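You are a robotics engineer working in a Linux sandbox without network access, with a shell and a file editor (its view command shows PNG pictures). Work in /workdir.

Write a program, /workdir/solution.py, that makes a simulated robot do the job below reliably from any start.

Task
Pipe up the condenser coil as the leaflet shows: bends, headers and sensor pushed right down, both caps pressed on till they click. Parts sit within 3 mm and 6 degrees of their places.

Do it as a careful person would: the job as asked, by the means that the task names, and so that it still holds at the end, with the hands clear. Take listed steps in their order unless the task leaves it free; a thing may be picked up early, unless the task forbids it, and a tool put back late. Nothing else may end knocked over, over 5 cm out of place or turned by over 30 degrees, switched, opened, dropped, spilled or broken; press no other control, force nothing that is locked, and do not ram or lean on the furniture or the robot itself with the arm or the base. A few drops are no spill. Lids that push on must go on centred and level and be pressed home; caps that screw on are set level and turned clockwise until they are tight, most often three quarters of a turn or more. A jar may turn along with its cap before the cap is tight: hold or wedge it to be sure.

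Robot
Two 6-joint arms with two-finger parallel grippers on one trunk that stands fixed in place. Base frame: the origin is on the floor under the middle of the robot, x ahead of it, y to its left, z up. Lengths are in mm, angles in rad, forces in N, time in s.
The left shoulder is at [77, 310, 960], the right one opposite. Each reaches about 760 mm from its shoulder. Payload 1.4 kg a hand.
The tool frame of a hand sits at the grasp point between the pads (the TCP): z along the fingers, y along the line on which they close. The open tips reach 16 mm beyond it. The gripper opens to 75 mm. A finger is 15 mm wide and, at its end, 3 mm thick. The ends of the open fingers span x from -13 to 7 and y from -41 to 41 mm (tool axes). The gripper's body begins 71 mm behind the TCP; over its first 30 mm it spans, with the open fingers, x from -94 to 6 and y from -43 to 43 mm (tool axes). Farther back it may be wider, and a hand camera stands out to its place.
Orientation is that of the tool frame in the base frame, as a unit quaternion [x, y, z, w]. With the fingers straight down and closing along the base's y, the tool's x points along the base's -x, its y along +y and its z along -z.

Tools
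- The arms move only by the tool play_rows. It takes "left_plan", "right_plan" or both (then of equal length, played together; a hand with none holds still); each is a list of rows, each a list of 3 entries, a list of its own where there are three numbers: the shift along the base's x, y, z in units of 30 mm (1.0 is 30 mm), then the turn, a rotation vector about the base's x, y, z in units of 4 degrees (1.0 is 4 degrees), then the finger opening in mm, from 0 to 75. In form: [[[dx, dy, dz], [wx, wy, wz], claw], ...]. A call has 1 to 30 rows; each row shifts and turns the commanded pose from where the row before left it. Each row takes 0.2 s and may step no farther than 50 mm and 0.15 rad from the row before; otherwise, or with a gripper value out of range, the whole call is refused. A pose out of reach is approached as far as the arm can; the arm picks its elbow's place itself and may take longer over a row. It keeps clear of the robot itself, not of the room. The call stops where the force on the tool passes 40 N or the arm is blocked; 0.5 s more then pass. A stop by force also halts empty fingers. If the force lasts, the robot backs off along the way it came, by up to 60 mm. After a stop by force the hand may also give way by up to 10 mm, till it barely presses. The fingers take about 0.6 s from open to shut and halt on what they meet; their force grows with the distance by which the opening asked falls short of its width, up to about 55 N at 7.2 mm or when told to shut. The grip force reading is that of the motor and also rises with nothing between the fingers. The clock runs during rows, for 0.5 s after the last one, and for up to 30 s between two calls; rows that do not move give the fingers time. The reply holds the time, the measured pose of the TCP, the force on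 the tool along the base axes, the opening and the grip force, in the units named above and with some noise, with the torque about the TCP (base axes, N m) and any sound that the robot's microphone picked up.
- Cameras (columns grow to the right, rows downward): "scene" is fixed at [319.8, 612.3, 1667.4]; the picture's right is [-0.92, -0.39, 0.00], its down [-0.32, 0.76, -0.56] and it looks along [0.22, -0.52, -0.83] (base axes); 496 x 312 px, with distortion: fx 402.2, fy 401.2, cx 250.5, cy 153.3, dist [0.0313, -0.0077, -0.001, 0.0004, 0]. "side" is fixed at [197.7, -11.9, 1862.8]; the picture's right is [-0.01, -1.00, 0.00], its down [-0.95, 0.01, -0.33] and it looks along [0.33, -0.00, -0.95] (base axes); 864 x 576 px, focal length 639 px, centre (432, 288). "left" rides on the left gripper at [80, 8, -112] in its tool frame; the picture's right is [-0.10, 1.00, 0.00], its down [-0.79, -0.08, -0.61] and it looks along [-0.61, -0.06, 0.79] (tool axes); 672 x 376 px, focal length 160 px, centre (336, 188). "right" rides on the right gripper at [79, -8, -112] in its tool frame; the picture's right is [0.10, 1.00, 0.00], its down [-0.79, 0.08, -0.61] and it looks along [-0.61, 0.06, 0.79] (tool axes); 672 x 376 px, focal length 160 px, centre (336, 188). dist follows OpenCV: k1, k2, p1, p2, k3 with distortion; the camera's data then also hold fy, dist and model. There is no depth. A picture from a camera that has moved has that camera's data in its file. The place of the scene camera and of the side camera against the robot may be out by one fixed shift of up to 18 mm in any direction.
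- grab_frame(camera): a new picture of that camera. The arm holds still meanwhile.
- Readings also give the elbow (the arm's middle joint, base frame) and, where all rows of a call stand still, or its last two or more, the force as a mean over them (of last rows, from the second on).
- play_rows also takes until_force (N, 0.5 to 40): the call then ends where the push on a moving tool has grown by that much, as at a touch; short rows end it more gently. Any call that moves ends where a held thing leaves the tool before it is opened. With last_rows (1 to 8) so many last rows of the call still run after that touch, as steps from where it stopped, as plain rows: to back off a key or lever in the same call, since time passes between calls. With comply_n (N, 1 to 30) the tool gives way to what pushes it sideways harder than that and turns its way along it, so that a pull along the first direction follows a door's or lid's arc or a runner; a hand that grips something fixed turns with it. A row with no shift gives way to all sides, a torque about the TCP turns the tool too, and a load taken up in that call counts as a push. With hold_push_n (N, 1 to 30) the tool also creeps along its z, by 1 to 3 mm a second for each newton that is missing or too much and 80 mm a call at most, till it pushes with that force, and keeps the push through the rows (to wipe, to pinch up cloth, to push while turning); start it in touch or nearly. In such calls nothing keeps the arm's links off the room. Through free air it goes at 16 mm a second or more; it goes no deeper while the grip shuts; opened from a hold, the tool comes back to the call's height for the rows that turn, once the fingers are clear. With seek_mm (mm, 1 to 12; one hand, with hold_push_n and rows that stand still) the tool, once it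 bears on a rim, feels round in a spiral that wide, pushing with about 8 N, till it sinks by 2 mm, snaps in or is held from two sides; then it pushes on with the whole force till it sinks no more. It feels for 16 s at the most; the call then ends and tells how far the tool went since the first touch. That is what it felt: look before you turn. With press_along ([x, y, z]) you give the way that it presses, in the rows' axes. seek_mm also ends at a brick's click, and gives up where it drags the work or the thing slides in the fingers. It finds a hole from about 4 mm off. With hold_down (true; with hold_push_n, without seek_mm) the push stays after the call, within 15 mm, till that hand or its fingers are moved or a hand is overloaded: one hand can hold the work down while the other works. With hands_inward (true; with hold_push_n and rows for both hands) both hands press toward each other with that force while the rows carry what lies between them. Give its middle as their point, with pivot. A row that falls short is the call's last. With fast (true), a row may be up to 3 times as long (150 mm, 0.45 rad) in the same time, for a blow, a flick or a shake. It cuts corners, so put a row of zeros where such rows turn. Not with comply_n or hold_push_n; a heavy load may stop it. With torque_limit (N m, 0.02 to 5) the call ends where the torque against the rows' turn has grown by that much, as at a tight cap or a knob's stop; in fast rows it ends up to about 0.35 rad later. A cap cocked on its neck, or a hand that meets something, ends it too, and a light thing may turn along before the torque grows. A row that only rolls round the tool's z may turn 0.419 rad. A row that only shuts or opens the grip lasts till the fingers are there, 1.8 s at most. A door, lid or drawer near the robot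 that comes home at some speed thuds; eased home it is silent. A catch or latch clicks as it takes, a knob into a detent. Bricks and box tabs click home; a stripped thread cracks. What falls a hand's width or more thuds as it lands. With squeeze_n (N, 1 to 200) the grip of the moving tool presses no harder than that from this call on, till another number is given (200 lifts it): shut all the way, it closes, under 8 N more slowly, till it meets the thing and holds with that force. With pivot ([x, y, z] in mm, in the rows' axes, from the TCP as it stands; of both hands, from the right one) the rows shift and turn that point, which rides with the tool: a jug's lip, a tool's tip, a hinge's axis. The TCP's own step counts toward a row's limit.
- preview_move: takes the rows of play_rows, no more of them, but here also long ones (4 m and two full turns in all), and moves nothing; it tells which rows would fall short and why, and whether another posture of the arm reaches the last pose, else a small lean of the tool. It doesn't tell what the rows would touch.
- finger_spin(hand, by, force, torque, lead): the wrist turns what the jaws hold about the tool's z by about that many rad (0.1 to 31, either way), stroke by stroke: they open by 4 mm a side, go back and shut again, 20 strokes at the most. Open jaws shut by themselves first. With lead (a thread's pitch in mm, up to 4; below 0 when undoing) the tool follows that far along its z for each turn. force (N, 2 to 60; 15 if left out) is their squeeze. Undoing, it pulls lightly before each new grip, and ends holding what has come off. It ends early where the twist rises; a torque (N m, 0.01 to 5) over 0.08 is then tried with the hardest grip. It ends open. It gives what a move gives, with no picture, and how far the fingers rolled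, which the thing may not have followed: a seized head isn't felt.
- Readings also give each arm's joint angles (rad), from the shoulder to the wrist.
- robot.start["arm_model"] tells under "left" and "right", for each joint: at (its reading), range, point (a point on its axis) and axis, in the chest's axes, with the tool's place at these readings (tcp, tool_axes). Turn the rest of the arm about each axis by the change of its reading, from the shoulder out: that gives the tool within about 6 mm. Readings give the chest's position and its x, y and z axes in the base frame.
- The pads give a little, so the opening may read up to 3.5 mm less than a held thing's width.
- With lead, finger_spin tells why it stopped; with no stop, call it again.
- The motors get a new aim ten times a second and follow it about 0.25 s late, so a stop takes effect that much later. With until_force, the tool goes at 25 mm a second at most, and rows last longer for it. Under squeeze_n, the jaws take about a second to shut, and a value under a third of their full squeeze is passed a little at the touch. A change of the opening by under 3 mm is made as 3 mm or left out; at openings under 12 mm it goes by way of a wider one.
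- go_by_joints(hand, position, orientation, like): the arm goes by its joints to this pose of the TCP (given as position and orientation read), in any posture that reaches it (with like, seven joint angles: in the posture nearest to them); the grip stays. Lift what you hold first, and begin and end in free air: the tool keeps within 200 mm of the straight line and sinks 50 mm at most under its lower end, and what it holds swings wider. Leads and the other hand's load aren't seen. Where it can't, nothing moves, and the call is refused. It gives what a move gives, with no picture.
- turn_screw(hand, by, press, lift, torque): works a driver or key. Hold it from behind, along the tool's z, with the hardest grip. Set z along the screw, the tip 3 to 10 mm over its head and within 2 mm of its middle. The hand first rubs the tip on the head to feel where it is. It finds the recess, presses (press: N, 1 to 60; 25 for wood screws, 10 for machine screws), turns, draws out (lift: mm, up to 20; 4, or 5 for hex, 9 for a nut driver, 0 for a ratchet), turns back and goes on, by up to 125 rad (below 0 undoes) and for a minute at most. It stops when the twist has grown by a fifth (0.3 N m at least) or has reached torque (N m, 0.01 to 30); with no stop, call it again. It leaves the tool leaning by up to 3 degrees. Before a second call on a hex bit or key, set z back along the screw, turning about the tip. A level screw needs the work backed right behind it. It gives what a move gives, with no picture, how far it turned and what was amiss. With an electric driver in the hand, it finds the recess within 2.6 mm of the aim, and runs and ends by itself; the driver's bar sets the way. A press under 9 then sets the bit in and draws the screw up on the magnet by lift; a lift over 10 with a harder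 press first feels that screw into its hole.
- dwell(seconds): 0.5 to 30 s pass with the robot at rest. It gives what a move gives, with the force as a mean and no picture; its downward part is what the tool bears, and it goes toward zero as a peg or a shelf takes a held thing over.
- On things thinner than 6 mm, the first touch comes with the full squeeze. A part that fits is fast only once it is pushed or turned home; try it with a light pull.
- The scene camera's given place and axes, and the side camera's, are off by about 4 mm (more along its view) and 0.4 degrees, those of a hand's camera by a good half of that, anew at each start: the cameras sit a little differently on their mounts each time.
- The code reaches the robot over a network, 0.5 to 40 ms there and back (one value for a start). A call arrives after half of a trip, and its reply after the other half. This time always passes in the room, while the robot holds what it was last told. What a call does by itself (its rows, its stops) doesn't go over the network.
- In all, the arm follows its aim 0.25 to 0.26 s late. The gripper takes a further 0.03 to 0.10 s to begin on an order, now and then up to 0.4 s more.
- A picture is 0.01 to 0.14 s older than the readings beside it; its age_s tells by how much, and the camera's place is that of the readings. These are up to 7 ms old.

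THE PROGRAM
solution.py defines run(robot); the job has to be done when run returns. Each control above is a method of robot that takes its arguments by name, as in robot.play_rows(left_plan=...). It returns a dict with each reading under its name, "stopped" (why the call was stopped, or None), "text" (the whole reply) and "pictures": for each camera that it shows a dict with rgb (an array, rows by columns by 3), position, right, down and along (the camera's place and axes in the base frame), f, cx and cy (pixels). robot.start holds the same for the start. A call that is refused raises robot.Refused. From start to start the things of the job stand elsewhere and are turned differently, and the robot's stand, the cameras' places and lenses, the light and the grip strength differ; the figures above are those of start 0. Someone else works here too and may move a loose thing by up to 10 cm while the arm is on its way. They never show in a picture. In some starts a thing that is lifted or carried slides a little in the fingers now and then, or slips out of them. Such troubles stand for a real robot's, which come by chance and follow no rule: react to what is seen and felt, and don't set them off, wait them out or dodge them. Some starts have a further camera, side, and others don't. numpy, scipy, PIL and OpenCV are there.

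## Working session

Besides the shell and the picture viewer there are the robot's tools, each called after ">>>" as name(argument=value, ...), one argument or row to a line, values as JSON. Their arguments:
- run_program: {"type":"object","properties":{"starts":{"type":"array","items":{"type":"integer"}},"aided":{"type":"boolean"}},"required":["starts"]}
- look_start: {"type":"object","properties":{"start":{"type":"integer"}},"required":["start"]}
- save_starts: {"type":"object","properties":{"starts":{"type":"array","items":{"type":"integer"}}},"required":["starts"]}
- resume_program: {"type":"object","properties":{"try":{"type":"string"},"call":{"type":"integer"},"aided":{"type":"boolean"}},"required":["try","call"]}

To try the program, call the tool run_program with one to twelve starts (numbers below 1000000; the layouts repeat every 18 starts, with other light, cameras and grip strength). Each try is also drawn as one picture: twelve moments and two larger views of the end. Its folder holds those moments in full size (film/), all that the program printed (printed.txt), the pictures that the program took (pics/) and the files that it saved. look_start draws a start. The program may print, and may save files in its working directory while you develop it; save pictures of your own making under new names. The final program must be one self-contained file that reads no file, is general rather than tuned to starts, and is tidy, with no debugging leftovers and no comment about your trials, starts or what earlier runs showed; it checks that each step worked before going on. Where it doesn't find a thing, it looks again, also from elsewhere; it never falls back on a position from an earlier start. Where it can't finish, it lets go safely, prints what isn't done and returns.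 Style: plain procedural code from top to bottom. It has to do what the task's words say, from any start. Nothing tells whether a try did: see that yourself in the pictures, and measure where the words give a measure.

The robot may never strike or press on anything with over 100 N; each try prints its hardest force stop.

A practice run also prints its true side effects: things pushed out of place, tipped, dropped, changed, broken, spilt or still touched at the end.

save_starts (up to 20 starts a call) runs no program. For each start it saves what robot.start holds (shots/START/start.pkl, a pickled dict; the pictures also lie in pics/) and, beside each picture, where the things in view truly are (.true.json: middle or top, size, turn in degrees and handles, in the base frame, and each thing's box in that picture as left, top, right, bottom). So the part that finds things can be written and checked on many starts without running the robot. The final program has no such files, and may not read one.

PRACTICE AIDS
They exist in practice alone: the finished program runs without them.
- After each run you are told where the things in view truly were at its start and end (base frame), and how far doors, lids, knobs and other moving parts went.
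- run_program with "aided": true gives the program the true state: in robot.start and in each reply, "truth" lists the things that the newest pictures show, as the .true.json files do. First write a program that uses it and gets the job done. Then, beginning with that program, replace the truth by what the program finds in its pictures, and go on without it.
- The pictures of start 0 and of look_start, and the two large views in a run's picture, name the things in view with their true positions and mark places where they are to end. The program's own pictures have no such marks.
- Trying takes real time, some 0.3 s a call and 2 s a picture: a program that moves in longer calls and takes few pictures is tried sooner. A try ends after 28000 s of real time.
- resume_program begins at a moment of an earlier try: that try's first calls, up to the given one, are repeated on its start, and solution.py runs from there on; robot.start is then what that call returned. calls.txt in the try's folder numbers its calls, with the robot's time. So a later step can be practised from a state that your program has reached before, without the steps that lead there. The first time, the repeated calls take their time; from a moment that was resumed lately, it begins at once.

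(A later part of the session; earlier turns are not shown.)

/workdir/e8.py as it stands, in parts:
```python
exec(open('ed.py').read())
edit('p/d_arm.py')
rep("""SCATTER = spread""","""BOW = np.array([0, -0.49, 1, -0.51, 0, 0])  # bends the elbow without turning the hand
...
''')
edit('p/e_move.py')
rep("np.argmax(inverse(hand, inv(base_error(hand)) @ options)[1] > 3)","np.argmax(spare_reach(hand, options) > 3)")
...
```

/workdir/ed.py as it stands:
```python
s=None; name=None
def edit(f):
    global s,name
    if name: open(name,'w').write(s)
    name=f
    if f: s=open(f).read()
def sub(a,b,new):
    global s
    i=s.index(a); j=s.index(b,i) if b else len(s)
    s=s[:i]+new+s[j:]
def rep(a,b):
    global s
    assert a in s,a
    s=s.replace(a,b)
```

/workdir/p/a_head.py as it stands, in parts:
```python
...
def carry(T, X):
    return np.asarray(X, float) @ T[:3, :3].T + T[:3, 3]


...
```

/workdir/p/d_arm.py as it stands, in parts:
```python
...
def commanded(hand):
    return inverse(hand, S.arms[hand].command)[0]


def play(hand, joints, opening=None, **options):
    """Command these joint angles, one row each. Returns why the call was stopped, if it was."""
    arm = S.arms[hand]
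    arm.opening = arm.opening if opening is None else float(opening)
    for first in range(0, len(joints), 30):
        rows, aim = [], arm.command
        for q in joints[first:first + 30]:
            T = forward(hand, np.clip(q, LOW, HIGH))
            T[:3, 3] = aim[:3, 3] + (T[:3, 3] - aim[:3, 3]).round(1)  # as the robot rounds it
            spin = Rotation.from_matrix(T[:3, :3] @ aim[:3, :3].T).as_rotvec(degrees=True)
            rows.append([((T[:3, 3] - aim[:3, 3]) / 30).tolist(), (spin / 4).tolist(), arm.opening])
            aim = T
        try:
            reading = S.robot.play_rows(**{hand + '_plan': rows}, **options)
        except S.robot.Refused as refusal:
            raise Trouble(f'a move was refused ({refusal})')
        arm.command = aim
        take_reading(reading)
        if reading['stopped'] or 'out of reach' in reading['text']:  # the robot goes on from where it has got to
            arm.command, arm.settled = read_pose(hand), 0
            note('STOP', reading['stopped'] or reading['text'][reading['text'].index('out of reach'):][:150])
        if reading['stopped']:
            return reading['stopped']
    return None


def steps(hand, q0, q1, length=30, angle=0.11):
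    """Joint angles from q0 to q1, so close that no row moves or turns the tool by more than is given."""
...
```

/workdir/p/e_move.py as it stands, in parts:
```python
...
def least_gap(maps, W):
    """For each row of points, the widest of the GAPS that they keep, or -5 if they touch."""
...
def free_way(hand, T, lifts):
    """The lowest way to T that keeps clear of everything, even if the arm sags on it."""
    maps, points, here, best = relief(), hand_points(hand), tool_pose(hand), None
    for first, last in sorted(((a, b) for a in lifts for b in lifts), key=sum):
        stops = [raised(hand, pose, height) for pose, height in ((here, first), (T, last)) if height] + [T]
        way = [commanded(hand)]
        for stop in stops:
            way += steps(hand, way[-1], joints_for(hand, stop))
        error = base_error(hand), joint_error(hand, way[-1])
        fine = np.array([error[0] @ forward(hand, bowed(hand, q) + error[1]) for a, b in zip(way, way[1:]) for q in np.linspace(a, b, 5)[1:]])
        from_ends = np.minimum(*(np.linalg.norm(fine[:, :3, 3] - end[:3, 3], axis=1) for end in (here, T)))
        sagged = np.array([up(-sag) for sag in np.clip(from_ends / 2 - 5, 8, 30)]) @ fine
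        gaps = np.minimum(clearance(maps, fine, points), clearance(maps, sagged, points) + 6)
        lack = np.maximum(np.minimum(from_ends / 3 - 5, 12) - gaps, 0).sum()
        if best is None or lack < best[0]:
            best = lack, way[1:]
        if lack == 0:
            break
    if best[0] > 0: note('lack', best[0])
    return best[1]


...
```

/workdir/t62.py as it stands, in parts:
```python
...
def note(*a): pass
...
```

>>> run_program(
  starts=[296,260,292,291,313,317,310,320],
  aided=true,
)

```text
start 296: the program ran to its end; ended at 1493 s after 492 calls; force stops 0; side effects: none; picture: runs/047_start296/film.png
truly, at the start (base frame, mm): copper coil bend middle [500.0, 173.0, 766.0], turned -4.0 degrees; copper coil bend middle [497.0, 131.0, 766.0], turned -4.0 degrees; copper coil bend middle [494.0, 89.0, 766.0], turned -4.0 degrees; copper coil bend middle [492.0, 47.0, 766.0], turned -4.0 degrees; copper coil bend middle [489.0, 5.0, 766.0], turned -4.0 degrees; copper coil bend middle [486.0, -37.0, 766.0], turned -4.0 degrees; copper coil bend middle [483.0, -79.0, 766.0], turned -4.0 degrees; copper coil bend middle [481.0, -121.0, 766.0], turned -4.0 degrees; copper coil bend middle [478.0, -163.0, 766.0], turned -4.0 degrees; copper coil bend middle [475.0, -204.0, 766.0], turned -4.0 degrees; inlet header middle [774.0, 341.0, 793.0], turned -15.0 degrees; outlet header middle [677.0, -211.0, 793.0], turned -1.0 degrees; yellow coil sensor middle [567.0, -277.0, 767.0], turned 10.0 degrees; red header cap middle [605.0, 312.0, 749.0], turned 125.0 degrees; blue header cap middle [710.0, -333.0, 749.0], turned -111.0 degrees
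truly, at the end (base frame, mm): copper coil bend middle [688.0, 136.0, 862.0], turned 90.0 degrees; copper coil bend middle [655.0, 117.0, 862.0], turned 90.0 degrees; copper coil bend middle [622.0, 136.0, 862.0], turned 90.0 degrees; copper coil bend middle [639.0, 183.0, 862.0], turned -30.0 degrees; copper coil bend middle [639.0, 31.0, 862.0], turned -30.0 degrees; copper coil bend middle [672.0, -83.0, 862.0], turned 30.0 degrees; copper coil bend middle [672.0, 69.0, 862.0], turned 30.0 degrees; copper coil bend middle [622.0, -17.0, 862.0], turned -90.0 degrees; copper coil bend middle [655.0, -35.0, 862.0], turned -90.0 degrees; copper coil bend middle [688.0, -17.0, 862.0], turned -91.0 degrees; inlet header middle [688.0, 117.0, 889.0], turned -90.0 degrees; outlet header middle [622.0, 2.0, 889.0], turned 90.0 degrees; yellow coil sensor middle [685.0, -117.0, 862.0], turned 40.0 degrees; red header cap middle [688.0, 117.0, 931.0], turned 93.0 degrees; blue header cap middle [622.0, 2.0, 931.0], turned -64.0 degrees; sensor holder block middle [620.0, -295.0, 747.0], turned -90.0 degrees
all parts are seated
time 1492.5

start 260: the program ran to its end; ended at 1393 s after 454 calls; force stops 0; side effects: none; picture: runs/047_start260/film.png
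truly, at the start (base frame, mm): copper coil bend middle [500.0, 173.0, 766.0], turned -4.0 degrees; copper coil bend middle [497.0, 131.0, 766.0], turned -4.0 degrees; copper coil bend middle [494.0, 89.0, 766.0], turned -4.0 degrees; copper coil bend middle [492.0, 47.0, 766.0], turned -4.0 degrees; copper coil bend middle [489.0, 5.0, 766.0], turned -4.0 degrees; copper coil bend middle [486.0, -37.0, 766.0], turned -4.0 degrees; copper coil bend middle [483.0, -79.0, 766.0], turned -4.0 degrees; copper coil bend middle [481.0, -121.0, 766.0], turned -4.0 degrees; copper coil bend middle [478.0, -163.0, 766.0], turned -4.0 degrees; copper coil bend middle [475.0, -204.0, 766.0], turned -4.0 degrees; inlet header middle [774.0, 341.0, 793.0], turned -15.0 degrees; outlet header middle [677.0, -211.0, 793.0], turned -1.0 degrees; yellow coil sensor middle [567.0, -277.0, 767.0], turned 10.0 degrees; red header cap middle [605.0, 312.0, 749.0], turned 125.0 degrees; blue header cap middle [710.0, -333.0, 749.0], turned -111.0 degrees
truly, at the end (base frame, mm): copper coil bend middle [688.0, 135.0, 862.0], turned 90.0 degrees; copper coil bend middle [655.0, 117.0, 862.0], turned 90.0 degrees; copper coil bend middle [622.0, 136.0, 862.0], turned 90.0 degrees; copper coil bend middle [639.0, 183.0, 862.0], turned -30.0 degrees; copper coil bend middle [639.0, 31.0, 862.0], turned -30.0 degrees; copper coil bend middle [672.0, -83.0, 862.0], turned 29.0 degrees; copper coil bend middle [672.0, 69.0, 862.0], turned 29.0 degrees; copper coil bend middle [622.0, -17.0, 862.0], turned -90.0 degrees; copper coil bend middle [655.0, -36.0, 862.0], turned -90.0 degrees; copper coil bend middle [688.0, -17.0, 862.0], turned -90.0 degrees; inlet header middle [688.0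, 117.0, 889.0], turned -90.0 degrees; outlet header middle [622.0, 2.0, 889.0], turned 90.0 degrees; yellow coil sensor middle [685.0, -117.0, 862.0], turned 41.0 degrees; red header cap middle [688.0, 117.0, 931.0], turned 110.0 degrees; blue header cap middle [622.0, 2.0, 931.0], turned -80.0 degrees; sensor holder block middle [620.0, -295.0, 747.0], turned -90.0 degrees
all parts are seated
time 1393.3

start 292: the program ran to its end; ended at 1488 s after 489 calls; force stops 0; side effects: none; picture: runs/047_start292/film.png
truly, at the start (base frame, mm): copper coil bend middle [501.0, 285.0, 766.0], turned 0.0 degrees; copper coil bend middle [501.0, 243.0, 766.0], turned 0.0 degrees; copper coil bend middle [501.0, 201.0, 766.0], turned 0.0 degrees; copper coil bend middle [501.0, 159.0, 766.0], turned 0.0 degrees; copper coil bend middle [501.0, 117.0, 766.0], turned 0.0 degrees; copper coil bend middle [501.0, 75.0, 766.0], turned 0.0 degrees; copper coil bend middle [501.0, 33.0, 766.0], turned 0.0 degrees; copper coil bend middle [501.0, -9.0, 766.0], turned 0.0 degrees; copper coil bend middle [501.0, -51.0, 766.0], turned 0.0 degrees; copper coil bend middle [503.0, -181.0, 761.0], turned -30.0 degrees; inlet header middle [740.0, 392.0, 793.0], turned 6.0 degrees; outlet header middle [656.0, -160.0, 793.0], turned -8.0 degrees; yellow coil sensor middle [535.0, -276.0, 767.0], turned -15.0 degrees; red header cap middle [428.0, 318.0, 749.0], turned -30.0 degrees; blue header cap middle [757.0, -277.0, 749.0], turned -136.0 degrees; bend holder block middle [501.0, 96.0, 747.0], turned -90.0 degrees
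truly, at the end (base frame, mm): copper coil bend middle [688.0, 186.0, 862.0], turned 89.0 degrees; copper coil bend middle [688.0, 33.0, 862.0], turned 90.0 degrees; copper coil bend middle [655.0, 167.0, 862.0], turned 90.0 degrees; copper coil bend middle [655.0, 14.0, 862.0], turned 90.0 degrees; copper coil bend middle [622.0, 185.0, 862.0], turned 90.0 degrees; copper coil bend middle [622.0, 33.0, 862.0], turned 90.0 degrees; copper coil bend middle [638.0, 233.0, 862.0], turned -29.0 degrees; copper coil bend middle [672.0, 119.0, 862.0], turned 31.0 degrees; copper coil bend middle [639.0, 81.0, 862.0], turned -29.0 degrees; copper coil bend middle [672.0, -33.0, 862.0], turned 30.0 degrees; inlet header middle [688.0, 167.0, 889.0], turned 90.0 degrees; outlet header middle [622.0, 52.0, 889.0], turned 90.0 degrees; yellow coil sensor middle [685.0, -67.0, 862.0], turned 15.0 degrees; red header cap middle [688.0, 167.0, 931.0], turned -44.0 degrees; blue header cap middle [622.0, 52.0, 931.0], turned -131.0 degrees; sensor holder block middle [620.0, -245.0, 747.0], turned -90.0 degrees
all parts are seated
time 1487.7

start 291: the program ran to its end; ended at 1537 s after 498 calls; force stops 0; side effects: none; picture: runs/047_start291/film.png
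truly, at the start (base frame, mm): copper coil bend middle [482.0, 182.0, 761.0], turned 100.0 degrees; copper coil bend middle [482.0, 87.0, 766.0], turned 3.0 degrees; copper coil bend middle [485.0, 46.0, 766.0], turned 3.0 degrees; copper coil bend middle [487.0, 4.0, 766.0], turned 3.0 degrees; copper coil bend middle [490.0, -38.0, 766.0], turned 3.0 degrees; copper coil bend middle [492.0, -80.0, 766.0], turned 3.0 degrees; copper coil bend middle [495.0, -122.0, 766.0], turned 3.0 degrees; copper coil bend middle [497.0, -164.0, 766.0], turned 3.0 degrees; copper coil bend middle [500.0, -206.0, 766.0], turned 3.0 degrees; copper coil bend middle [502.0, -248.0, 766.0], turned 3.0 degrees; inlet header middle [708.0, 255.0, 793.0], turned -20.0 degrees; outlet header middle [683.0, -265.0, 793.0], turned 9.0 degrees; yellow coil sensor middle [486.0, -394.0, 767.0], turned -92.0 degrees; red header cap middle [561.0, 242.0, 749.0], turned -120.0 degrees; blue header cap middle [765.0, -412.0, 749.0], turned -10.0 degrees; bend holder block middle [491.0, -59.0, 747.0], turned -87.0 degrees
truly, at the end (base frame, mm): copper coil bend middle [688.0, 85.0, 862.0], turned -90.0 degrees; copper coil bend middle [655.0, 67.0, 862.0], turned 90.0 degrees; copper coil bend middle [622.0, 86.0, 862.0], turned 90.0 degrees; copper coil bend middle [639.0, 133.0, 862.0], turned -31.0 degrees; copper coil bend middle [639.0, -19.0, 862.0], turned -30.0 degrees; copper coil bend middle [672.0, -133.0, 862.0], turned 30.0 degrees; copper coil bend middle [671.0, 19.0, 862.0], turned 30.0 degrees; copper coil bend middle [622.0, -67.0, 862.0], turned -90.0 degrees; copper coil bend middle [655.0, -85.0, 862.0], turned -90.0 degrees; copper coil bend middle [688.0, -67.0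, 862.0], turned -90.0 degrees; inlet header middle [688.0, 67.0, 889.0], turned -90.0 degrees; outlet header middle [622.0, -48.0, 889.0], turned 90.0 degrees; yellow coil sensor middle [685.0, -167.0, 862.0], turned -65.0 degrees; red header cap middle [688.0, 67.0, 931.0], turned -149.0 degrees; blue header cap middle [622.0, -48.0, 931.0], turned -14.0 degrees; sensor holder block middle [620.0, -345.0, 747.0], turned -90.0 degrees
all parts are seated
time 1536.6

start 313: the program ran to its end; ended at 1884 s after 605 calls; force stops 0; side effects: none; picture: runs/047_start313/film.png
truly, at the start (base frame, mm): copper coil bend middle [483.0, 156.0, 766.0], turned 5.0 degrees; copper coil bend middle [487.0, 114.0, 766.0], turned 5.0 degrees; copper coil bend middle [490.0, 72.0, 766.0], turned 5.0 degrees; copper coil bend middle [494.0, 30.0, 766.0], turned 5.0 degrees; copper coil bend middle [497.0, -12.0, 766.0], turned 5.0 degrees; copper coil bend middle [501.0, -53.0, 766.0], turned 5.0 degrees; copper coil bend middle [504.0, -95.0, 766.0], turned 5.0 degrees; copper coil bend middle [507.0, -137.0, 766.0], turned 5.0 degrees; copper coil bend middle [511.0, -179.0, 766.0], turned 5.0 degrees; copper coil bend middle [514.0, -221.0, 766.0], turned 5.0 degrees; inlet header middle [599.0, 346.0, 793.0], turned 24.0 degrees; outlet header middle [742.0, -208.0, 793.0], turned -4.0 degrees; yellow coil sensor middle [555.0, -335.0, 767.0], turned 177.0 degrees; red header cap middle [780.0, 398.0, 749.0], turned -163.0 degrees; blue header cap middle [741.0, -276.0, 749.0], turned -52.0 degrees; header holder block middle [599.0, 346.0, 747.0], turned -66.0 degrees
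truly, at the end (base frame, mm): copper coil bend middle [688.0, 136.0, 862.0], turned 90.0 degrees; copper coil bend middle [655.0, 117.0, 862.0], turned 90.0 degrees; copper coil bend middle [622.0, 136.0, 862.0], turned 89.0 degrees; copper coil bend middle [638.0, 184.0, 862.0], turned -30.0 degrees; copper coil bend middle [639.0, 31.0, 862.0], turned -29.0 degrees; copper coil bend middle [672.0, -83.0, 862.0], turned 30.0 degrees; copper coil bend middle [672.0, 69.0, 862.0], turned 30.0 degrees; copper coil bend middle [622.0, -17.0, 862.0], turned -90.0 degrees; copper coil bend middle [655.0, -35.0, 862.0], turned 91.0 degrees; copper coil bend middle [688.0, -16.0, 862.0], turned -90.0 degrees; inlet header middle [688.0, 117.0, 889.0], turned -90.0 degrees; outlet header middle [622.0, 2.0, 889.0], turned 90.0 degrees; yellow coil sensor middle [685.0, -117.0, 862.0], turned -104.0 degrees; red header cap middle [688.0, 117.0, 931.0], turned 167.0 degrees; blue header cap middle [622.0, 2.0, 931.0], turned -21.0 degrees; header holder block middle [593.0, 344.0, 747.0], turned -67.0 degrees
all parts are seated
time 1884.0

start 317: the program ran to its end; ended at 1586 s after 517 calls; force stops 0; side effects: none; picture: runs/047_start317/film.png
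truly, at the start (base frame, mm): copper coil bend middle [509.0, 306.0, 766.0], turned -7.0 degrees; copper coil bend middle [504.0, 265.0, 766.0], turned -7.0 degrees; copper coil bend middle [499.0, 223.0, 766.0], turned -7.0 degrees; copper coil bend middle [493.0, 181.0, 766.0], turned -7.0 degrees; copper coil bend middle [488.0, 140.0, 766.0], turned -7.0 degrees; copper coil bend middle [483.0, 98.0, 766.0], turned -7.0 degrees; copper coil bend middle [477.0, 56.0, 766.0], turned -7.0 degrees; copper coil bend middle [472.0, 15.0, 766.0], turned -7.0 degrees; copper coil bend middle [466.0, -27.0, 766.0], turned -7.0 degrees; copper coil bend middle [461.0, -69.0, 766.0], turned -7.0 degrees; inlet header middle [724.0, 366.0, 793.0], turned -26.0 degrees; outlet header middle [579.0, -152.0, 793.0], turned -4.0 degrees; yellow coil sensor middle [666.0, -325.0, 767.0], turned 164.0 degrees; red header cap middle [542.0, 383.0, 749.0], turned -41.0 degrees; blue header cap middle [718.0, -301.0, 749.0], turned -24.0 degrees
truly, at the end (base frame, mm): copper coil bend middle [688.0, 186.0, 862.0], turned 90.0 degrees; copper coil bend middle [688.0, 33.0, 862.0], turned -90.0 degrees; copper coil bend middle [655.0, 166.0, 862.0], turned 90.0 degrees; copper coil bend middle [655.0, 15.0, 862.0], turned 90.0 degrees; copper coil bend middle [622.0, 185.0, 862.0], turned 90.0 degrees; copper coil bend middle [622.0, 34.0, 862.0], turned 90.0 degrees; copper coil bend middle [639.0, 233.0, 862.0], turned -31.0 degrees; copper coil bend middle [672.0, 119.0, 862.0], turned 30.0 degrees; copper coil bend middle [639.0, 81.0, 862.0], turned -31.0 degrees; copper coil bend middle [672.0, -33.0, 862.0], turned 30.0 degrees; inlet header middle [688.0, 167.0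, 889.0], turned -90.0 degrees; outlet header middle [622.0, 52.0, 889.0], turned 90.0 degrees; yellow coil sensor middle [685.0, -67.0, 862.0], turned -150.0 degrees; red header cap middle [688.0, 167.0, 931.0], turned -41.0 degrees; blue header cap middle [622.0, 52.0, 931.0], turned 46.0 degrees; bend holder block middle [484.0, 119.0, 747.0], turned -97.0 degrees
all parts are seated
time 1585.8

start 310: the program ran to its end; ended at 1496 s after 488 calls; force stops 0; side effects: none; picture: runs/047_start310/film.png
truly, at the start (base frame, mm): copper coil bend middle [501.0, 285.0, 766.0], turned 0.0 degrees; copper coil bend middle [501.0, 243.0, 766.0], turned 0.0 degrees; copper coil bend middle [501.0, 201.0, 766.0], turned 0.0 degrees; copper coil bend middle [501.0, 159.0, 766.0], turned 0.0 degrees; copper coil bend middle [501.0, 117.0, 766.0], turned 0.0 degrees; copper coil bend middle [501.0, 75.0, 766.0], turned 0.0 degrees; copper coil bend middle [501.0, 33.0, 766.0], turned 0.0 degrees; copper coil bend middle [501.0, -9.0, 766.0], turned 0.0 degrees; copper coil bend middle [501.0, -51.0, 766.0], turned 0.0 degrees; copper coil bend middle [503.0, -181.0, 761.0], turned -30.0 degrees; inlet header middle [740.0, 392.0, 793.0], turned 6.0 degrees; outlet header middle [656.0, -160.0, 793.0], turned -8.0 degrees; yellow coil sensor middle [535.0, -276.0, 767.0], turned -15.0 degrees; red header cap middle [428.0, 318.0, 749.0], turned -30.0 degrees; blue header cap middle [757.0, -277.0, 749.0], turned -136.0 degrees
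truly, at the end (base frame, mm): copper coil bend middle [688.0, 186.0, 862.0], turned 90.0 degrees; copper coil bend middle [688.0, 33.0, 862.0], turned 90.0 degrees; copper coil bend middle [655.0, 167.0, 862.0], turned 90.0 degrees; copper coil bend middle [655.0, 14.0, 862.0], turned 90.0 degrees; copper coil bend middle [622.0, 186.0, 862.0], turned 89.0 degrees; copper coil bend middle [622.0, 34.0, 862.0], turned 90.0 degrees; copper coil bend middle [639.0, 233.0, 862.0], turned -30.0 degrees; copper coil bend middle [672.0, 119.0, 862.0], turned 30.0 degrees; copper coil bend middle [638.0, 81.0, 862.0], turned -31.0 degrees; copper coil bend middle [672.0, -33.0, 862.0], turned 29.0 degrees; inlet header middle [688.0, 167.0, 889.0], turned 90.0 degrees; outlet header middle [622.0, 53.0, 889.0], turned 90.0 degrees; yellow coil sensor middle [685.0, -67.0, 862.0], turned 16.0 degrees; red header cap middle [688.0, 167.0, 931.0], turned -46.0 degrees; blue header cap middle [622.0, 53.0, 931.0], turned -121.0 degrees; sensor holder block middle [620.0, -245.0, 747.0], turned -90.0 degrees
all parts are seated
time 1496.1

start 320: the program ran to its end; ended at 1707 s after 571 calls; force stops 0; side effects: none; picture: runs/047_start320/film.png
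truly, at the start (base frame, mm): copper coil bend middle [491.0, 319.0, 766.0], turned -2.0 degrees; copper coil bend middle [489.0, 277.0, 766.0], turned -2.0 degrees; copper coil bend middle [488.0, 235.0, 766.0], turned -2.0 degrees; copper coil bend middle [486.0, 193.0, 766.0], turned -2.0 degrees; copper coil bend middle [484.0, 151.0, 766.0], turned -2.0 degrees; copper coil bend middle [482.0, 110.0, 766.0], turned -2.0 degrees; copper coil bend middle [481.0, 68.0, 766.0], turned -2.0 degrees; copper coil bend middle [479.0, 26.0, 766.0], turned -2.0 degrees; copper coil bend middle [477.0, -16.0, 766.0], turned -2.0 degrees; copper coil bend middle [472.0, -112.0, 761.0], turned 176.0 degrees; inlet header middle [678.0, 357.0, 793.0], turned 7.0 degrees; outlet header middle [679.0, -170.0, 793.0], turned -6.0 degrees; yellow coil sensor middle [477.0, -313.0, 767.0], turned -86.0 degrees; red header cap middle [797.0, 432.0, 749.0], turned 105.0 degrees; blue header cap middle [786.0, -268.0, 749.0], turned -160.0 degrees; bend holder block middle [483.0, 131.0, 747.0], turned -92.0 degrees
truly, at the end (base frame, mm): copper coil bend middle [688.0, 186.0, 862.0], turned -90.0 degrees; copper coil bend middle [688.0, 33.0, 862.0], turned 90.0 degrees; copper coil bend middle [655.0, 167.0, 862.0], turned 90.0 degrees; copper coil bend middle [622.0, 185.0, 862.0], turned 90.0 degrees; copper coil bend middle [622.0, 34.0, 862.0], turned 90.0 degrees; copper coil bend middle [639.0, 233.0, 862.0], turned -30.0 degrees; copper coil bend middle [672.0, 119.0, 862.0], turned 31.0 degrees; copper coil bend middle [639.0, 81.0, 862.0], turned -29.0 degrees; copper coil bend middle [671.0, -33.0, 862.0], turned 29.0 degrees; copper coil bend middle [655.0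, 15.0, 862.0], turned 90.0 degrees; inlet header middle [688.0, 167.0, 889.0], turned 90.0 degrees; outlet header middle [622.0, 52.0, 889.0], turned 90.0 degrees; yellow coil sensor middle [685.0, -67.0, 862.0], turned -55.0 degrees; red header cap middle [688.0, 167.0, 931.0], turned 110.0 degrees; blue header cap middle [622.0, 52.0, 931.0], turned -145.0 degrees; bend holder block middle [483.0, 130.0, 747.0], turned -93.0 degrees
bend: a move was refused (row 1 steps farther than a row can; nothing moved) 332.0 []
all parts are seated
time 1707.2
```

```bash
cd /workdir; for d in runs/047_*; do echo "== $d"; grep -n "^[a-z]\|STOP\|piped\|wiggled\|refit\|lack\|VIA\|ASKEW\|doubtful\|stray" $d/notes.txt | cut -c1-170; done
```

```text
== runs/047_start260
58:    refit 0.6 62 0.71 68 [-0.74 -2.45 -0.3   0.59  0.85 -0.47]
106:    refit 0.58 62 0.72 73 [-0.1  -2.69 -0.91  0.93  0.18 -0.39]
110:    refit 0.64 71 0.73 83 [-0.27 -1.16 -0.2   0.83  0.7  -0.02]
158:    refit 0.63 107 0.67 117 [ 1.12  0.38  0.28  1.6   0.36 -0.57]
251:PLAN 792s VIA inlet header left 49 [787. 340. 745.] lean 0 tilt 72 cant 0 15.8 31.8 margin [ 5. 19.] gap [ 2. 12.] sight 1.0 
267:    piped 0.71 231 [1.43 1.32 0.3 ]
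272:    piped 0.54 35 [ 0.07  0.03 -0.13]
297:    wiggled [-0.97 -0.04  1.79] [ 0.2  -0.01]
332:PLAN 1056s  red cap left 11 [618. 311. 740.] lean 0 tilt 56 cant 0 21.3 37.3 margin [62. 14.] gap [0. 8.] sight 1.0 ASKEW 2
424:all parts are seated
425:time 1393.3
== runs/047_start291
2:PLAN 62s VIA bend left 119 [471. 167. 742.] lean 0 tilt 0 cant 0 12.7 28.7 margin [26. 25.] gap [ 6. 12.] sight 1.0 
45:PLAN 200s VIA bend right 114 [ 489. -263.  747.] lean 0 tilt 0 cant 0 12.7 28.7 margin [28. 46.] gap [ 6. 12.] sight 1.0 
96:    refit 0.64 67 0.71 73 [-0.11 -0.93 -0.41 -0.05  0.36  0.06]
298:    wiggled [-2.09  0.13  3.04] [0.27 0.23]
313:    lack 154.34
369:    wiggled [-0.29 -3.09  1.48] [0.43 0.1 ]
373:PLAN 1199s  red cap left -8 [550. 228. 741.] lean 0 tilt 56 cant 0 21.3 37.3 margin [52. 10.] gap [2. 8.] sight 1.0 ASKEW 4
466:all parts are seated
467:time 1536.6
== runs/047_start292
288:    piped 0.86 339 [-0.08  0.78  0.39]
309:    piped 0.77 613 [0.14 0.68 1.65]
330:    piped 0.78 623 [0.37 0.54 0.95]
410:    lack 0.82
455:    wiggled [ 0.1  -1.52  8.16] [0.29 0.39]
477:all parts are seated
478:time 1487.7
== runs/047_start296
7:    refit 0.62 65 0.77 79 [-0.03 -1.67 -0.28  0.01 -0.25  0.07]
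43:    refit 0.64 74 0.72 77 [-0.2   2.61  0.16 -0.46  0.43 -0.06]
47:    refit 0.65 70 0.73 78 [-0.08  1.75  0.21 -0.28  0.1  -0.12]
77:    refit 0.6 70 0.81 95 [ 0.13 -2.19 -0.45  0.59 -0.95 -0.11]
108:    refit 0.64 73 0.69 72 [-0.19  2.13 -0.14 -0.66  0.22  0.25]
112:    refit 0.63 66 0.72 68 [-0.12  1.93 -0.37 -0.61 -0.22  0.34]
142:    refit 0.51 60 0.79 85 [-0.18 -0.62 -1.28  1.04  0.06 -0.04]
293:PLAN 884s VIA inlet header left 56 [782. 328. 746.] lean 0 tilt 72 cant 0 15.8 31.8 margin [ 3. 20.] gap [ 2. 12.] sight 1.0 
312:    piped 0.33 47 [-0.15 -0.16 -0.16]
338:    piped 0.85 956 [-0.8   0.99  0.87]
367:PLAN 1130s  red cap left 38 [614. 299. 740.] lean 0 tilt 56 cant 0 21.3 37.3 margin [56. 15.] gap [2. 8.] sight 1.0 ASKEW 2
477:all parts are seated
478:time 1492.5
== runs/047_start310
81:    refit 0.59 65 0.73 81 [-0.14 -3.7  -0.    0.47 -0.3  -0.17]
110:    refit 0.61 68 0.78 88 [-0.21 -1.93 -0.36  0.93 -0.19  0.93]
115:    refit 0.58 68 0.62 80 [-0.19 -0.13 -0.68  1.1   0.78  0.12]
301:    piped 0.84 383 [0.14 0.5  0.44]
317:    piped 0.83 700 [0.   0.87 0.13]
378:    wiggled [-5.28 -0.92  1.72] [ 1.54 -0.02]
434:    wiggled [ 7.12 -0.57 17.87] [-1.44 -0.12]
485:all parts are seated
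486:time 1496.1
== runs/047_start313
79:PLAN 302s VIA bend right 110 [ 491. -181.  747.] lean 0 tilt 0 cant 0 12.7 28.7 margin [26. 49.] gap [ 6. 12.] sight 1.0 
92:    piped 0.69 128 [-0.71  0.33  0.97]
229:    wiggled [ 4.25 -0.43 11.94] [-0.83 -0.52]
244:    wiggled [-1.11 -3.55  4.38] [0.65 0.22]
360:    wiggled [ 0.26 -2.4   4.5 ] [ 0.   -0.27]
364:PLAN 1141s VIA outlet header right 106 [ 723. -209.  746.] lean 0 tilt 60 cant 0 12.7 28.7 margin [28. 27.] gap [ 6. 12.] sight 1.0 
377:    piped 0.72 112 [ 0.15 -1.38  1.38]
381:    piped 0.73 82 [-0.3  -0.75  2.01]
473:    wiggled [ 1.12 -0.16 15.  ] [-0.71 -0.08]
494:    wiggled [ 2.86  0.36 15.04] [-0.98 -0.4 ]
598:all parts are seated
599:time 1884.0
== runs/047_start317
2:PLAN 64s VIA bend left 117 [517. 328. 746.] lean 0 tilt 0 cant 0 12.7 28.7 margin [30. 49.] gap [ 6. 12.] sight 1.0 
48:PLAN 205s VIA bend left 115 [512. 286. 746.] lean 0 tilt 0 cant 0 12.7 28.7 margin [31. 49.] gap [ 6. 12.] sight 1.0 
94:    wiggled [1.4  3.11 5.  ] [ 0.23 -0.01]
161:    refit 0.63 78 0.66 80 [ 0.26  0.89 -0.31 -0.89 -0.22  0.72]
342:    lack 177.94
480:    wiggled [-1.74  0.66 14.61] [0.29 0.15]
506:all parts are seated
507:time 1585.8
== runs/047_start320
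2:PLAN 64s VIA bend left 116 [477. 306. 746.] lean 0 tilt 0 cant 0 12.7 28.7 margin [27. 38.] gap [ 6. 12.] sight 1.0 
46:PLAN 206s VIA bend left 114 [476. 263. 747.] lean 0 tilt 0 cant 0 12.7 28.7 margin [28. 38.] gap [ 6. 12.] sight 1.0 
87:    STOP out of reach, approached as far as the arm can: row 25 (row 25: joint 4 at its end (1 is at the shoulder); short by 5.0 mm and 0.035 rad)
88:right_positi
89:bend: a move was refused (row 1 steps farther than a row can; nothing moved) 332.0 []
151:    refit 0.54 68 0.63 84 [-0.17 -0.62 -0.66  0.86  0.6  -0.01]
349:    piped 0.55 232 [0.57 0.02 1.17]
358:    piped 0.86 491 [0.44 0.82 0.65]
374:    piped 0.82 636 [0.29 0.58 1.05]
418:    wiggled [-0.35 -3.83  0.31] [0.6  0.23]
522:all parts are seated
523:time 1707.2
```

```bash
cd /workdir && grep -n -B25 -A12 "refused" runs/047_start320/notes.txt | cut -c1-200; grep -n "33[0-2]\.\|32[5-9]\." runs/047_start320/calls.txt | head -20 | cut -c1-300
```

```text
64-    found 0.98 278 [-0.27 -0.49  0.1  -0.04  0.08  0.3 ]
65-    settle [-0.55 -1.4  -1.15]
66-    found 0.87 205 [-0.46  0.02 -0.31 -0.01  0.06  0.01]
67-    settle [0.67 0.61 0.67]
68-    found 0.85 141 [-0.53 -0.04 -0.17  0.02  0.02 -0.01]
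69-    aside [ 0.33 -1.37 -0.08]
70-    grip 49.2 50.8
71-    settle [0.24 1.11 0.04]
72-    held True [ 0.07 -0.38 -0.15] 0.91 209 [ 0.34  0.16  0.17  0.03 -0.13 -0.24] 49.2
73-    aim [-1.44  0.54]
74-    settle [-1.34  1.19 -8.68]
75-    settle [0.87 1.31 1.3 ]
76-    held True [ 0.56 -1.59  0.1 ] 0.9 206 [ 0.38  0.08  0.23 -0.17 -0.27 -0.11] 49.2
77-    hover [0.73 0.15 9.29] [-0.26 -0.35] 0.77
78-    settle [ 0.59 -0.7   0.35]
79-    held True [ 0.08 -0.48  0.24] 0.92 212 [ 0.32  0.21  0.22 -0.21 -0.13 -0.32] 49.2
80-    hover [0.94 0.53 0.47] [-0.17  0.16] 1.17
81-    sunk [-1.43 -0.84 11.13] [-0.48  0.06]
82-    sunk [-0.02 -1.08  2.69] [-0.72  0.43]
83-    held True [-0.11 -0.41  0.19] 0.83 127 [ 0.27 -0.07  0.39  0.1   0.09  0.05] 49.2
84-    centred [ 1.   -0.38  2.85] [-0.61  0.46] 1.17
85-    seen bend 1 True 0.99 168 [-0.   -0.02  1.01] [ 0.33 -1.37]
86-PLAN 326s  bend left 99 [474. 221. 747.] lean 0 tilt 40 cant 0 50.8 66.8 margin [19. 27.] gap [4. 4.] sight 1.0 
87-    STOP out of reach, approached as far as the arm can: row 25 (row 25: joint 4 at its end (1 is at the shoulder); short by 5.0 mm and 0.035 rad)
88-right_positi
89:bend: a move was refused (row 1 steps farther than a row can; nothing moved) 332.0 []
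90-    survey [] inl 0.59 0.86 out 0.57 0.88 ben 0.70 0.91 ben 0.63 0.90 ben 0.62 0.89 ben 0.61 0.86 ben 0.60 0.81 ben 0.59 0.86 ben 0.58 0.89 ben 0.57 0.89 red 0.83 0.94 blu 0.86 0.96 sen 0.83 0.87
91-PLAN 398s  bend left 100 [474. 222. 746.] lean 0 tilt 40 cant 0 50.8 66.8 margin [20. 27.] gap [4. 4.] sight 1.0 
92-    found 0.9 147 [ 0.09  2.28  0.28 -0.01 -0.03 -0.14]
93-    settle [-4.05  1.42  5.9 ]
94-    settle [ 0.66 -0.72  0.66]
95-    found 0.9 122 [ 0.18 -0.46 -0.77  0.03  0.03 -0.07]
96-    settle [ 0.7  -0.86  0.16]
97-    found 0.67 86 [ 0.05 -0.71 -0.56  0.01  0.01 -0.  ]
98-    aside [-0.22 -1.26  0.27]
99-    grip 49.2 50.8
100-    settle [-0.65  0.65 -0.29]
101-    held True [-0.71  0.07 -0.58] 0.88 198 [ 0.22 -0.92 -0.28  0.79  0.53  0.81] 49.2
112:112 325.8 s play_rows
113:113 325.8 s grab_frame
114:114 332.0 s play_rows
446:446 1329.5 s play_rows
447:447 1329.5 s grab_frame
```

```bash
cd /workdir && sed -n 305,318p runs/047_start291/notes.txt | cut -c1-200; echo; sed -n 334,348p runs/047_start317/notes.txt | cut -c1-200; echo;  sed -n 452,520p runs/047_start313/notes.txt | cut -c1-200
```

```text
    settle [ 0.3  -0.08 -0.32]
    found 0.9 742 [ 0.04  0.12 -1.08  0.07  0.11  0.03]
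    settle [ 0.45 -0.17 -0.53]
    found 0.91 743 [-0.03  0.04 -0.25 -0.05  0.06  0.06]
    aside [-0.11  0.61 -0.63]
    grip 14.8 15.8
    settle [ -6.05   1.83 -18.93]
    settle [-0.75 -0.97 -1.97]
    lack 154.34
    held True [-0.06 -0.1  -0.03] 0.85 778 [-0.17 -0.66  0.1  -0.85  0.32 -0.18] 14.8
    aim [-1.62  0.64]
    settle [-0.5  -3.35  3.61]
    settle [-0.95  0.62 -4.77]
    held True [ 0.63 -0.35  0.16] 0.84 737 [-0.56 -1.33  0.11 -1.02  0.32 -0.49] 14.8

    found 0.88 703 [-0.13  0.47 -0.08  0.11  0.01  0.05]
    settle [ 0.12 -1.6   0.97]
    settle [-0.13 -0.41  0.67]
    found 0.88 744 [-0.22  0.34  0.49  0.02  0.12  0.05]
    aside [-0.08 -0.3   0.41]
    grip 14.8 15.8
    settle [ -6.28  -1.59 -13.46]
    settle [ 0.15  1.26 -0.23]
    lack 177.94
    held True [-0.33  0.23 -0.17] 0.86 778 [ 0.42 -0.09  0.12 -0.22 -0.09  0.1 ] 14.8
    aim [-1.84  0.48]
    settle [ 1.14 -2.35  0.15]
    held True [ 0.6   0.48 -0.06] 0.86 766 [ 0.4  -0.38  0.07 -0.36 -0.09  0.06] 14.8
    hover [ 1.32 -1.3   8.1 ] [0.51 1.54] 2.03
    settle [-2.65  1.7  -6.22]

    settle [ 2.48 -0.42  1.87]
    found 0.93 85 [-1.06 -2.93  0.3  -0.    0.03 -0.02]
    settle [-1.13 -1.22 -3.33]
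    settle [ 0.97 -0.06  0.83]
    found 0.91 74 [ 0.59 -0.57 -0.62 -0.    0.06 -0.  ]
    aside [ 1.38 -0.96  0.29]
    grip 16.9 18
    settle [-0.21  1.6  -1.17]
    held True [ 0.22  0.28 -0.04] 0.91 72 [ 0.26  0.51 -0.21 -0.07  0.63  0.  ] 16.9
    aim [-1.15 -0.62]
    settle [ 0.63 -1.4   1.19]
    held True [ 0.19 -0.56 -0.01] 0.84 67 [ 0.24  0.35 -0.18  0.08  0.7   0.01] 16.9
    hover [ 1.46 -2.24  9.83] [-0.02 -0.18] 2.68
    settle [-0.99  0.42  3.47]
    held True [-0.03 -0.42 -0.01] 0.89 70 [ 0.26  0.47 -0.22 -0.02  0.58  0.  ] 16.9
    hover [-0.3   0.79  3.66] [-0.45 -0.09] 0.84
    sunk [ 2.82 -0.4  14.79] [-1.27 -0.59]
    sunk [ 5.95  0.25 14.99] [-2.37 -1.08]
    wiggle [ 3.62 -2.5   6.16] 16.9
    wiggle [ 4.66 -0.77  6.12] 16.9
    wiggle [ 1.12 -0.16  6.  ] 16.9
    wiggled [ 1.12 -0.16 15.  ] [-0.71 -0.08]
    settle [-0.6  -0.12 -3.79]
    held True [-0.52  0.03 -0.16] 0.89 70 [ 0.26  0.5  -0.21 -0.25  0.74 -0.  ] 16.9
    aim [0.75 0.01]
    settle [0.9  0.9  1.38]
    held True [ 0.1   0.14 -0.24] 0.9 72 [ 0.27  0.44 -0.2   0.    0.75  0.01] 16.9
    hover [0.85 1.2  9.47] [-0.1  -0.35] 1.47
    settle [-0.01 -2.26  0.73]
    settle [-0.61 -1.17 -3.54]
    settle [-0.44  1.29  1.47]
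    held True [ 0.05  0.42 -0.18] 0.88 70 [ 0.28  0.45 -0.2   0.01  0.75  0.  ] 16.9
    hover [-0.03  1.67  1.27] [ 0.1  -0.03] 1.67
    settle [0.21 1.66 1.27]
    settle [-0.49 -0.93  1.04]
    held True [-0.23  0.01 -0.13] 0.91 72 [ 0.26  0.38 -0.21 -0.05  0.85  0.01] 16.9
    hover [ 0.55 -1.22  1.17] [-0.04  0.21] 1.33
    sunk [ 4.59 -0.02 15.26] [-1.13 -0.63]
    sunk [ 7.58  1.7  15.64] [-2.34 -1.2 ]
    wiggle [ 2.88 -2.42  6.68] 16.9
    wiggle [ 2.55 -1.39  6.37] 16.9
    wiggle [2.86 0.36 6.04] 16.9
    wiggled [ 2.86  0.36 15.04] [-0.98 -0.4 ]
    settle [-0.49  0.1  -0.33]
    held True [-0.45 -0.94  0.03] 0.84 67 [ 0.27  0.57 -0.2  -0.04  0.86  0.01] 16.9
    aim [-3.05 -1.25]
    settle [ 1.17 -0.62  2.4 ]
    held True [-0.46 -0.93 -0.17] 0.86 69 [ 0.27  0.44 -0.22 -0.26  0.57  0.01] 16.9
    hover [ 1.52 -0.61 11.44] [-0.69  0.03] 1.64
    settle [-1.22  0.66  0.53]
    settle [ 0.14 -0.04 -2.16]
    held True [ 0.    0.34 -0.24] 0.89 71 [ 0.31  0.46 -0.15  0.11  0.84  0.01] 16.9
    hover [ 0.18  1.63 -2.76] [ 0.47 -0.21] 1.64
    settle [-1.15  0.76 -2.87]
    settle [-0.24  1.57 -2.2 ]
    settle [ 0.67 -1.18  3.66]
    held True [-0.24  1.27 -0.34] 0.82 66 [ 0.28  0.45 -0.17  0.07  0.74  0.01] 16.9
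    hover [0.85 0.06 3.69] [-0.22 -0.14] 0.85
    sunk [-3.12 -0.29  7.36] [0.07 0.06]
    sunk [-2.04 -1.36  3.27] [-0.35 -0.18]
    held True [-0.06 -0.04 -0.04] 0.78 51 [ 0.26  0.52 -0.25 -0.38  0.57  0.01] 16.9
    centred [ 1.09 -0.56  1.39] [-0.92  0.07] 1.23
    thrust 16 [-4.1  -1.31 -3.19] ['heard: snap']
    seen outlet header 1 True 0.87 380 [ 0.21 -0.08  0.15] [0.44 0.22]
PLAN 1631s  sensor right 124 [ 536. -337.  742.] lean 0 tilt 49 cant 0 15.7 41.7 margin [38. 25.] gap [8. 2.] sight 1.0 
    found 0.97 160 [-3.6   2.12  0.03  0.01 -0.02 -0.  ]
    settle [-1.01 -1.13 -0.14]
    found 0.94 118 [ 0.08 -0.15 -0.79  0.03  0.03  0.01]
    settle [ 1.85 -0.21  1.83]
```

```bash
cd /workdir && cat > /tmp/e1.py <<'E'
exec(open('ed.py').read())
edit('p/d_arm.py')
rep("""    for first in range(0, len(joints), 30):
        rows, aim = [], arm.command
        for q in joints[first:first + 30]:
""","""    while joints:
        rows, aim = [], arm.command
        for q in joints[:30]:
""")
rep("""            return reading['stopped']
    return None
""","""            return reading['stopped']
        joints = joints[30:] and steps(hand, commanded(hand), joints[30]) + joints[31:]
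    return None
""")
edit('p/e_move.py')
rep("""            best = lack, way[1:]
""","""            best = lack, way[1:]
            worst = fine[(np.minimum(from_ends / 3 - 5, 12) - gaps).argmax()], first, last  # DEV
""")
rep("    if best[0] > 0: note('lack', best[0])","    if best[0] > 0: W = carry(worst[0], points); g = least_gap(maps, W[:, None]); note('lack', best[0], worst[1:], worst[0][:3, 3], g.min(), W[g == g.min()].mean(0))")
edit(None)
E
python3 /tmp/e1.py; cat p/x9.py p/x9a.py
```

```text
x_quiet=1
def drop_test(robot,which,drops):
    global play
    jobs=[]; real=play
    rng=np.random.default_rng(int(abs(sum(robot.start['left_position'])*1000+robot.start['pictures']['scene']['rgb'].sum()))%10**8)
    def fake(hand,joints,opening=None,**o):
        import inspect as I
        names=[f.function for f in I.stack(0)[1:4]]; job=next_job(jobs)
        if S.arms[hand].held and names[:2]==['travel','put'] and getattr(job,'drop',0):
            job.drop-=1; k=int(rng.integers(2,max(3,min(len(joints)-2,14))))
            real(hand,joints[:k]); T=part_pose(hand); real(hand,[joints[k-1]]*2,min(S.reading[hand+'_width']+25,75)); real(hand,[joints[k-1]]*2,0)
            print('DROP',job.kind,k,len(joints),T[:3,3].round(),S.reading['time'])
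            return 'dropped'
        return real(hand,joints,opening,**o)
    play=fake
    try:
        grab=robot.grab_frame
        class Wrap:
            def __getattr__(self,n): return getattr(robot,n)
            def grab_frame(self,**k):
                r=grab(**k); S.truth=r.get('truth'); return r
        set_up(Wrap()); every=list_jobs(); jobs+=[every[k] for k in which]
        for k in drops: every[k].drop=1
        global choose
        base=choose
        def eager(parts,job,wish=None):
            fallen=[p for p in parts if lean_of(p.T)>9]
            return (fallen and base(fallen,job,wish)) or base(parts,job,wish)
        choose=eager
        work(jobs)
        use(None)
    finally:
        dump(); print('done',''.join(str(int(finished(j))) for j in jobs),S.reading['time'])
def run(robot): drop_test(robot,[0,14],[0,14])
```

```bash
cd /workdir && grep -l "not in the hand" runs/0[3-4]*/notes.txt | while read f; do echo "== $f"; grep -n -B4 -A3 "not in the hand" $f | cut -c1-170 | head -24; done | head -150; echo; grep -c "" runs/04*/notes.txt | wc -l; grep -n "not where it was" runs/0[3-4]*/notes.txt | cut -c1-150
```

```text
== runs/035_start254/notes.txt
70-    sunk [-0.81  1.25 11.51] [-0.84 -0.52]
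71-    sunk [0.71 0.38 8.86] [-1.27 -0.44]
72-    STOP stopped in row 23 (right hand): the held thing left the tool; the commanded pose is now the measured one
73-    wiggled [-10.67   0.92  -5.74] [2.36 0.8 ]
74:bend: the part is not in the hand 267.2 ['heard: thud']
75-    seen bend 2 True 0.14 39 [ 0.07 -0.15 -0.05] [ 1.31 -0.71]
76-    seen bend 1 True 0.16 25 [ 0.02 -0.17 -0.07] [ 0.3  -1.08]
77-    seen bend 1 True 0.1 14 [ 0.05 -0.06  0.52] [ 1.31 -1.  ]
== runs/035_start260/notes.txt
43-    sunk [ 0.77  0.62 11.06] [-0.5  -0.14]
44-    sunk [ 2.03  0.3  10.83] [-1.18 -0.12]
45-    wiggled [-6.03  0.89  2.95] [1.44 0.71]
46-    STOP stopped in row 8 (right hand): the held thing left the tool; the commanded pose is now the measured one
47:bend: the part is not in the hand 203.8 []
48-    seen bend 1 True 0.95 151 [-0.07  0.16  0.67] [-1.08  0.28]
49-    survey [] inl 0.54 0.80 out 0.57 0.88 ben 0.62 0.79 ben 0.62 0.79 ben 0.61 0.80 ben 0.60 0.70 ben 0.60 0.81 ben 0.59 0.81 ben 0.58 0.78 ben 0.57 0.62 red 0.89 0.87
50-PLAN 268s  bend left 79 [510. 129. 746.] lean 0 tilt 48 cant 0 50.8 66.8 margin [21. 30.] gap [4. 2.] sight 1.0 

26
runs/034_start238/notes.txt:298:inlet header: the part is not where it was 879.5 []
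runs/034_start249/notes.txt:297:bend: the part is not where it was 900.6 []
runs/035_start260/notes.txt:56:bend: the part is not where it was 293.0 []
runs/035_start260/notes.txt:64:bend: the part is not where it was 374.5 []
runs/035_start260/notes.txt:262:inlet header: the part is not where it was 994.0 []
runs/035_start260/notes.txt:266:inlet header: the part is not where it was 1065.8 []
runs/035_start260/notes.txt:270:inlet header: the part is not where it was 1137.6 []
runs/035_start260/notes.txt:274:inlet header: the part is not where it was 1212.7 []
runs/035_start260/notes.txt:280:inlet header: the part is not where it was 1294.9 []
runs/035_start260/notes.txt:284:inlet header: the part is not where it was 1372.0 []
runs/035_start260/notes.txt:288:inlet header: the part is not where it was 1445.1 []
runs/035_start260/notes.txt:294:inlet header: the part is not where it was 1529.1 []
runs/035_start260/notes.txt:298:inlet header: the part is not where it was 1605.9 []
runs/035_start260/notes.txt:302:inlet header: the part is not where it was 1679.1 []
runs/043_start260/notes.txt:58:bend: the part is not where it was 255.3 []
runs/043_start260/notes.txt:272:inlet header: the part is not where it was 945.4 []
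runs/043_start260/notes.txt:278:inlet header: the part is not where it was 1035.7 []
runs/043_start260/notes.txt:286:inlet header: the part is not where it was 1130.1 []
runs/043_start260/notes.txt:298:inlet header: the part is not where it was 1236.7 []
runs/043_start260/notes.txt:304:inlet header: the part is not where it was 1324.7 []
runs/043_start260/notes.txt:312:inlet header: the part is not where it was 1417.2 []
runs/043_start260/notes.txt:321:inlet header: the part is not where it was 1514.4 []
runs/043_start260/notes.txt:333:inlet header: the part is not where it was 1615.7 []
runs/043_start260/notes.txt:339:inlet header: the part is not where it was 1702.4 []
runs/043_start260/notes.txt:349:inlet header: the part is not where it was 1804.4 []
```

```bash
cd /workdir && ls -d runs/* | wc -l; grep -n "left the tool\|thud" runs/*/notes.txt runs/*/printed.txt 2>/dev/null | cut -c1-190 | head -40
```

```text
129
runs/025_start113/notes.txt:29:    STOP stopped in row 12 (right hand): the held thing left the tool; the commanded pose is now the measured one
runs/026_start104/notes.txt:468:sensor: the part does not sit right 1537.2 ['heard: thud']
runs/026_start104/notes.txt:470:sensor: the part is out of reach 1599.3 ['heard: thud']
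runs/026_start104/notes.txt:472:sensor: the part is out of reach 1662.5 ['heard: thud']
runs/026_start104/notes.txt:474:sensor: the part is out of reach 1725.7 ['heard: thud']
runs/026_start104/notes.txt:476:sensor: the part is out of reach 1788.7 ['heard: thud']
runs/026_start104/notes.txt:478:sensor: the part is out of reach 1855.2 ['heard: thud']
runs/026_start113/notes.txt:297:    STOP stopped in row 12 (left hand): the held thing left the tool; the commanded pose is now the measured one
runs/026_start113/notes.txt:529:sensor: the part does not sit right 1803.5 ['heard: thud', 'heard: thud']
runs/026_start113/notes.txt:531:sensor: the part is not found 1896.6 ['heard: thud', 'heard: thud']
runs/026_start113/notes.txt:533:sensor: the part is not found 1987.9 ['heard: thud', 'heard: thud']
runs/026_start113/notes.txt:535:sensor: the part is not found 2079.6 ['heard: thud', 'heard: thud']
runs/026_start113/notes.txt:537:sensor: the part is not found 2169.2 ['heard: thud', 'heard: thud']
runs/026_start113/notes.txt:539:sensor: the part is not found 2258.1 ['heard: thud', 'heard: thud']
runs/027_start205/notes.txt:19:    STOP stopped in row 22 (left hand): the held thing left the tool; the commanded pose is now the measured one
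runs/027_start205/notes.txt:94:    STOP stopped in row 1 (left hand): the held thing left the tool; the commanded pose is now the measured one
runs/027_start206/notes.txt:145:    STOP stopped in row 5 (left hand): the held thing left the tool; the commanded pose is now the measured one
runs/027_start206/notes.txt:251:    STOP stopped in row 11 (left hand): the held thing left the tool; the commanded pose is now the measured one
runs/027_start207/notes.txt:48:    STOP stopped in row 16 (left hand): the held thing left the tool; the commanded pose is now the measured one
runs/027_start211/notes.txt:20:    STOP stopped in row 10 (left hand): the held thing left the tool; the commanded pose is now the measured one
runs/028_start217/notes.txt:12:bend: a move was stopped 106.0 ['heard: thud']
runs/028_start217/notes.txt:68:    STOP stopped in row 8 (left hand): the held thing left the tool; the commanded pose is now the measured one
runs/028_start217/notes.txt:99:    STOP stopped in row 11 (left hand): the held thing left the tool; the commanded pose is now the measured one
runs/028_start224/notes.txt:52:sensor: a move was stopped 365.0 ['heard: thud']
runs/028_start224/notes.txt:65:sensor: the part is out of reach 539.5 ['heard: thud']
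runs/028_start224/notes.txt:74:sensor: the part is out of reach 711.0 ['heard: thud']
runs/028_start224/notes.txt:83:sensor: the part is out of reach 880.7 ['heard: thud']
runs/028_start224/notes.txt:92:sensor: the part is out of reach 1050.2 ['heard: thud']
runs/028_start224/notes.txt:101:sensor: the part is out of reach 1220.6 ['heard: thud']
runs/028_start224/notes.txt:110:sensor: the part is out of reach 1386.9 ['heard: thud']
runs/028_start224/notes.txt:119:sensor: the part is out of reach 1555.3 ['heard: thud']
runs/028_start224/notes.txt:128:sensor: the part is out of reach 1726.9 ['heard: thud']
runs/028_start224/notes.txt:137:sensor: the part is out of reach 1898.7 ['heard: thud']
runs/028_start226/notes.txt:12:bend: a move was stopped 107.9 ['heard: thud']
runs/029_start219/notes.txt:99:    STOP stopped in row 22 (left hand): the held thing left the tool; the commanded pose is now the measured one
runs/029_start219/notes.txt:100:bend: a move was stopped 388.9 ['heard: thud']
runs/029_start219/notes.txt:109:bend: the part is out of reach 548.4 ['heard: thud']
runs/029_start219/notes.txt:113:bend: the part is out of reach 697.6 ['heard: thud']
runs/029_start219/notes.txt:117:bend: the part is out of reach 840.6 ['heard: thud']
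runs/029_start219/notes.txt:121:bend: the part is out of reach 980.8 ['heard: thud']
```

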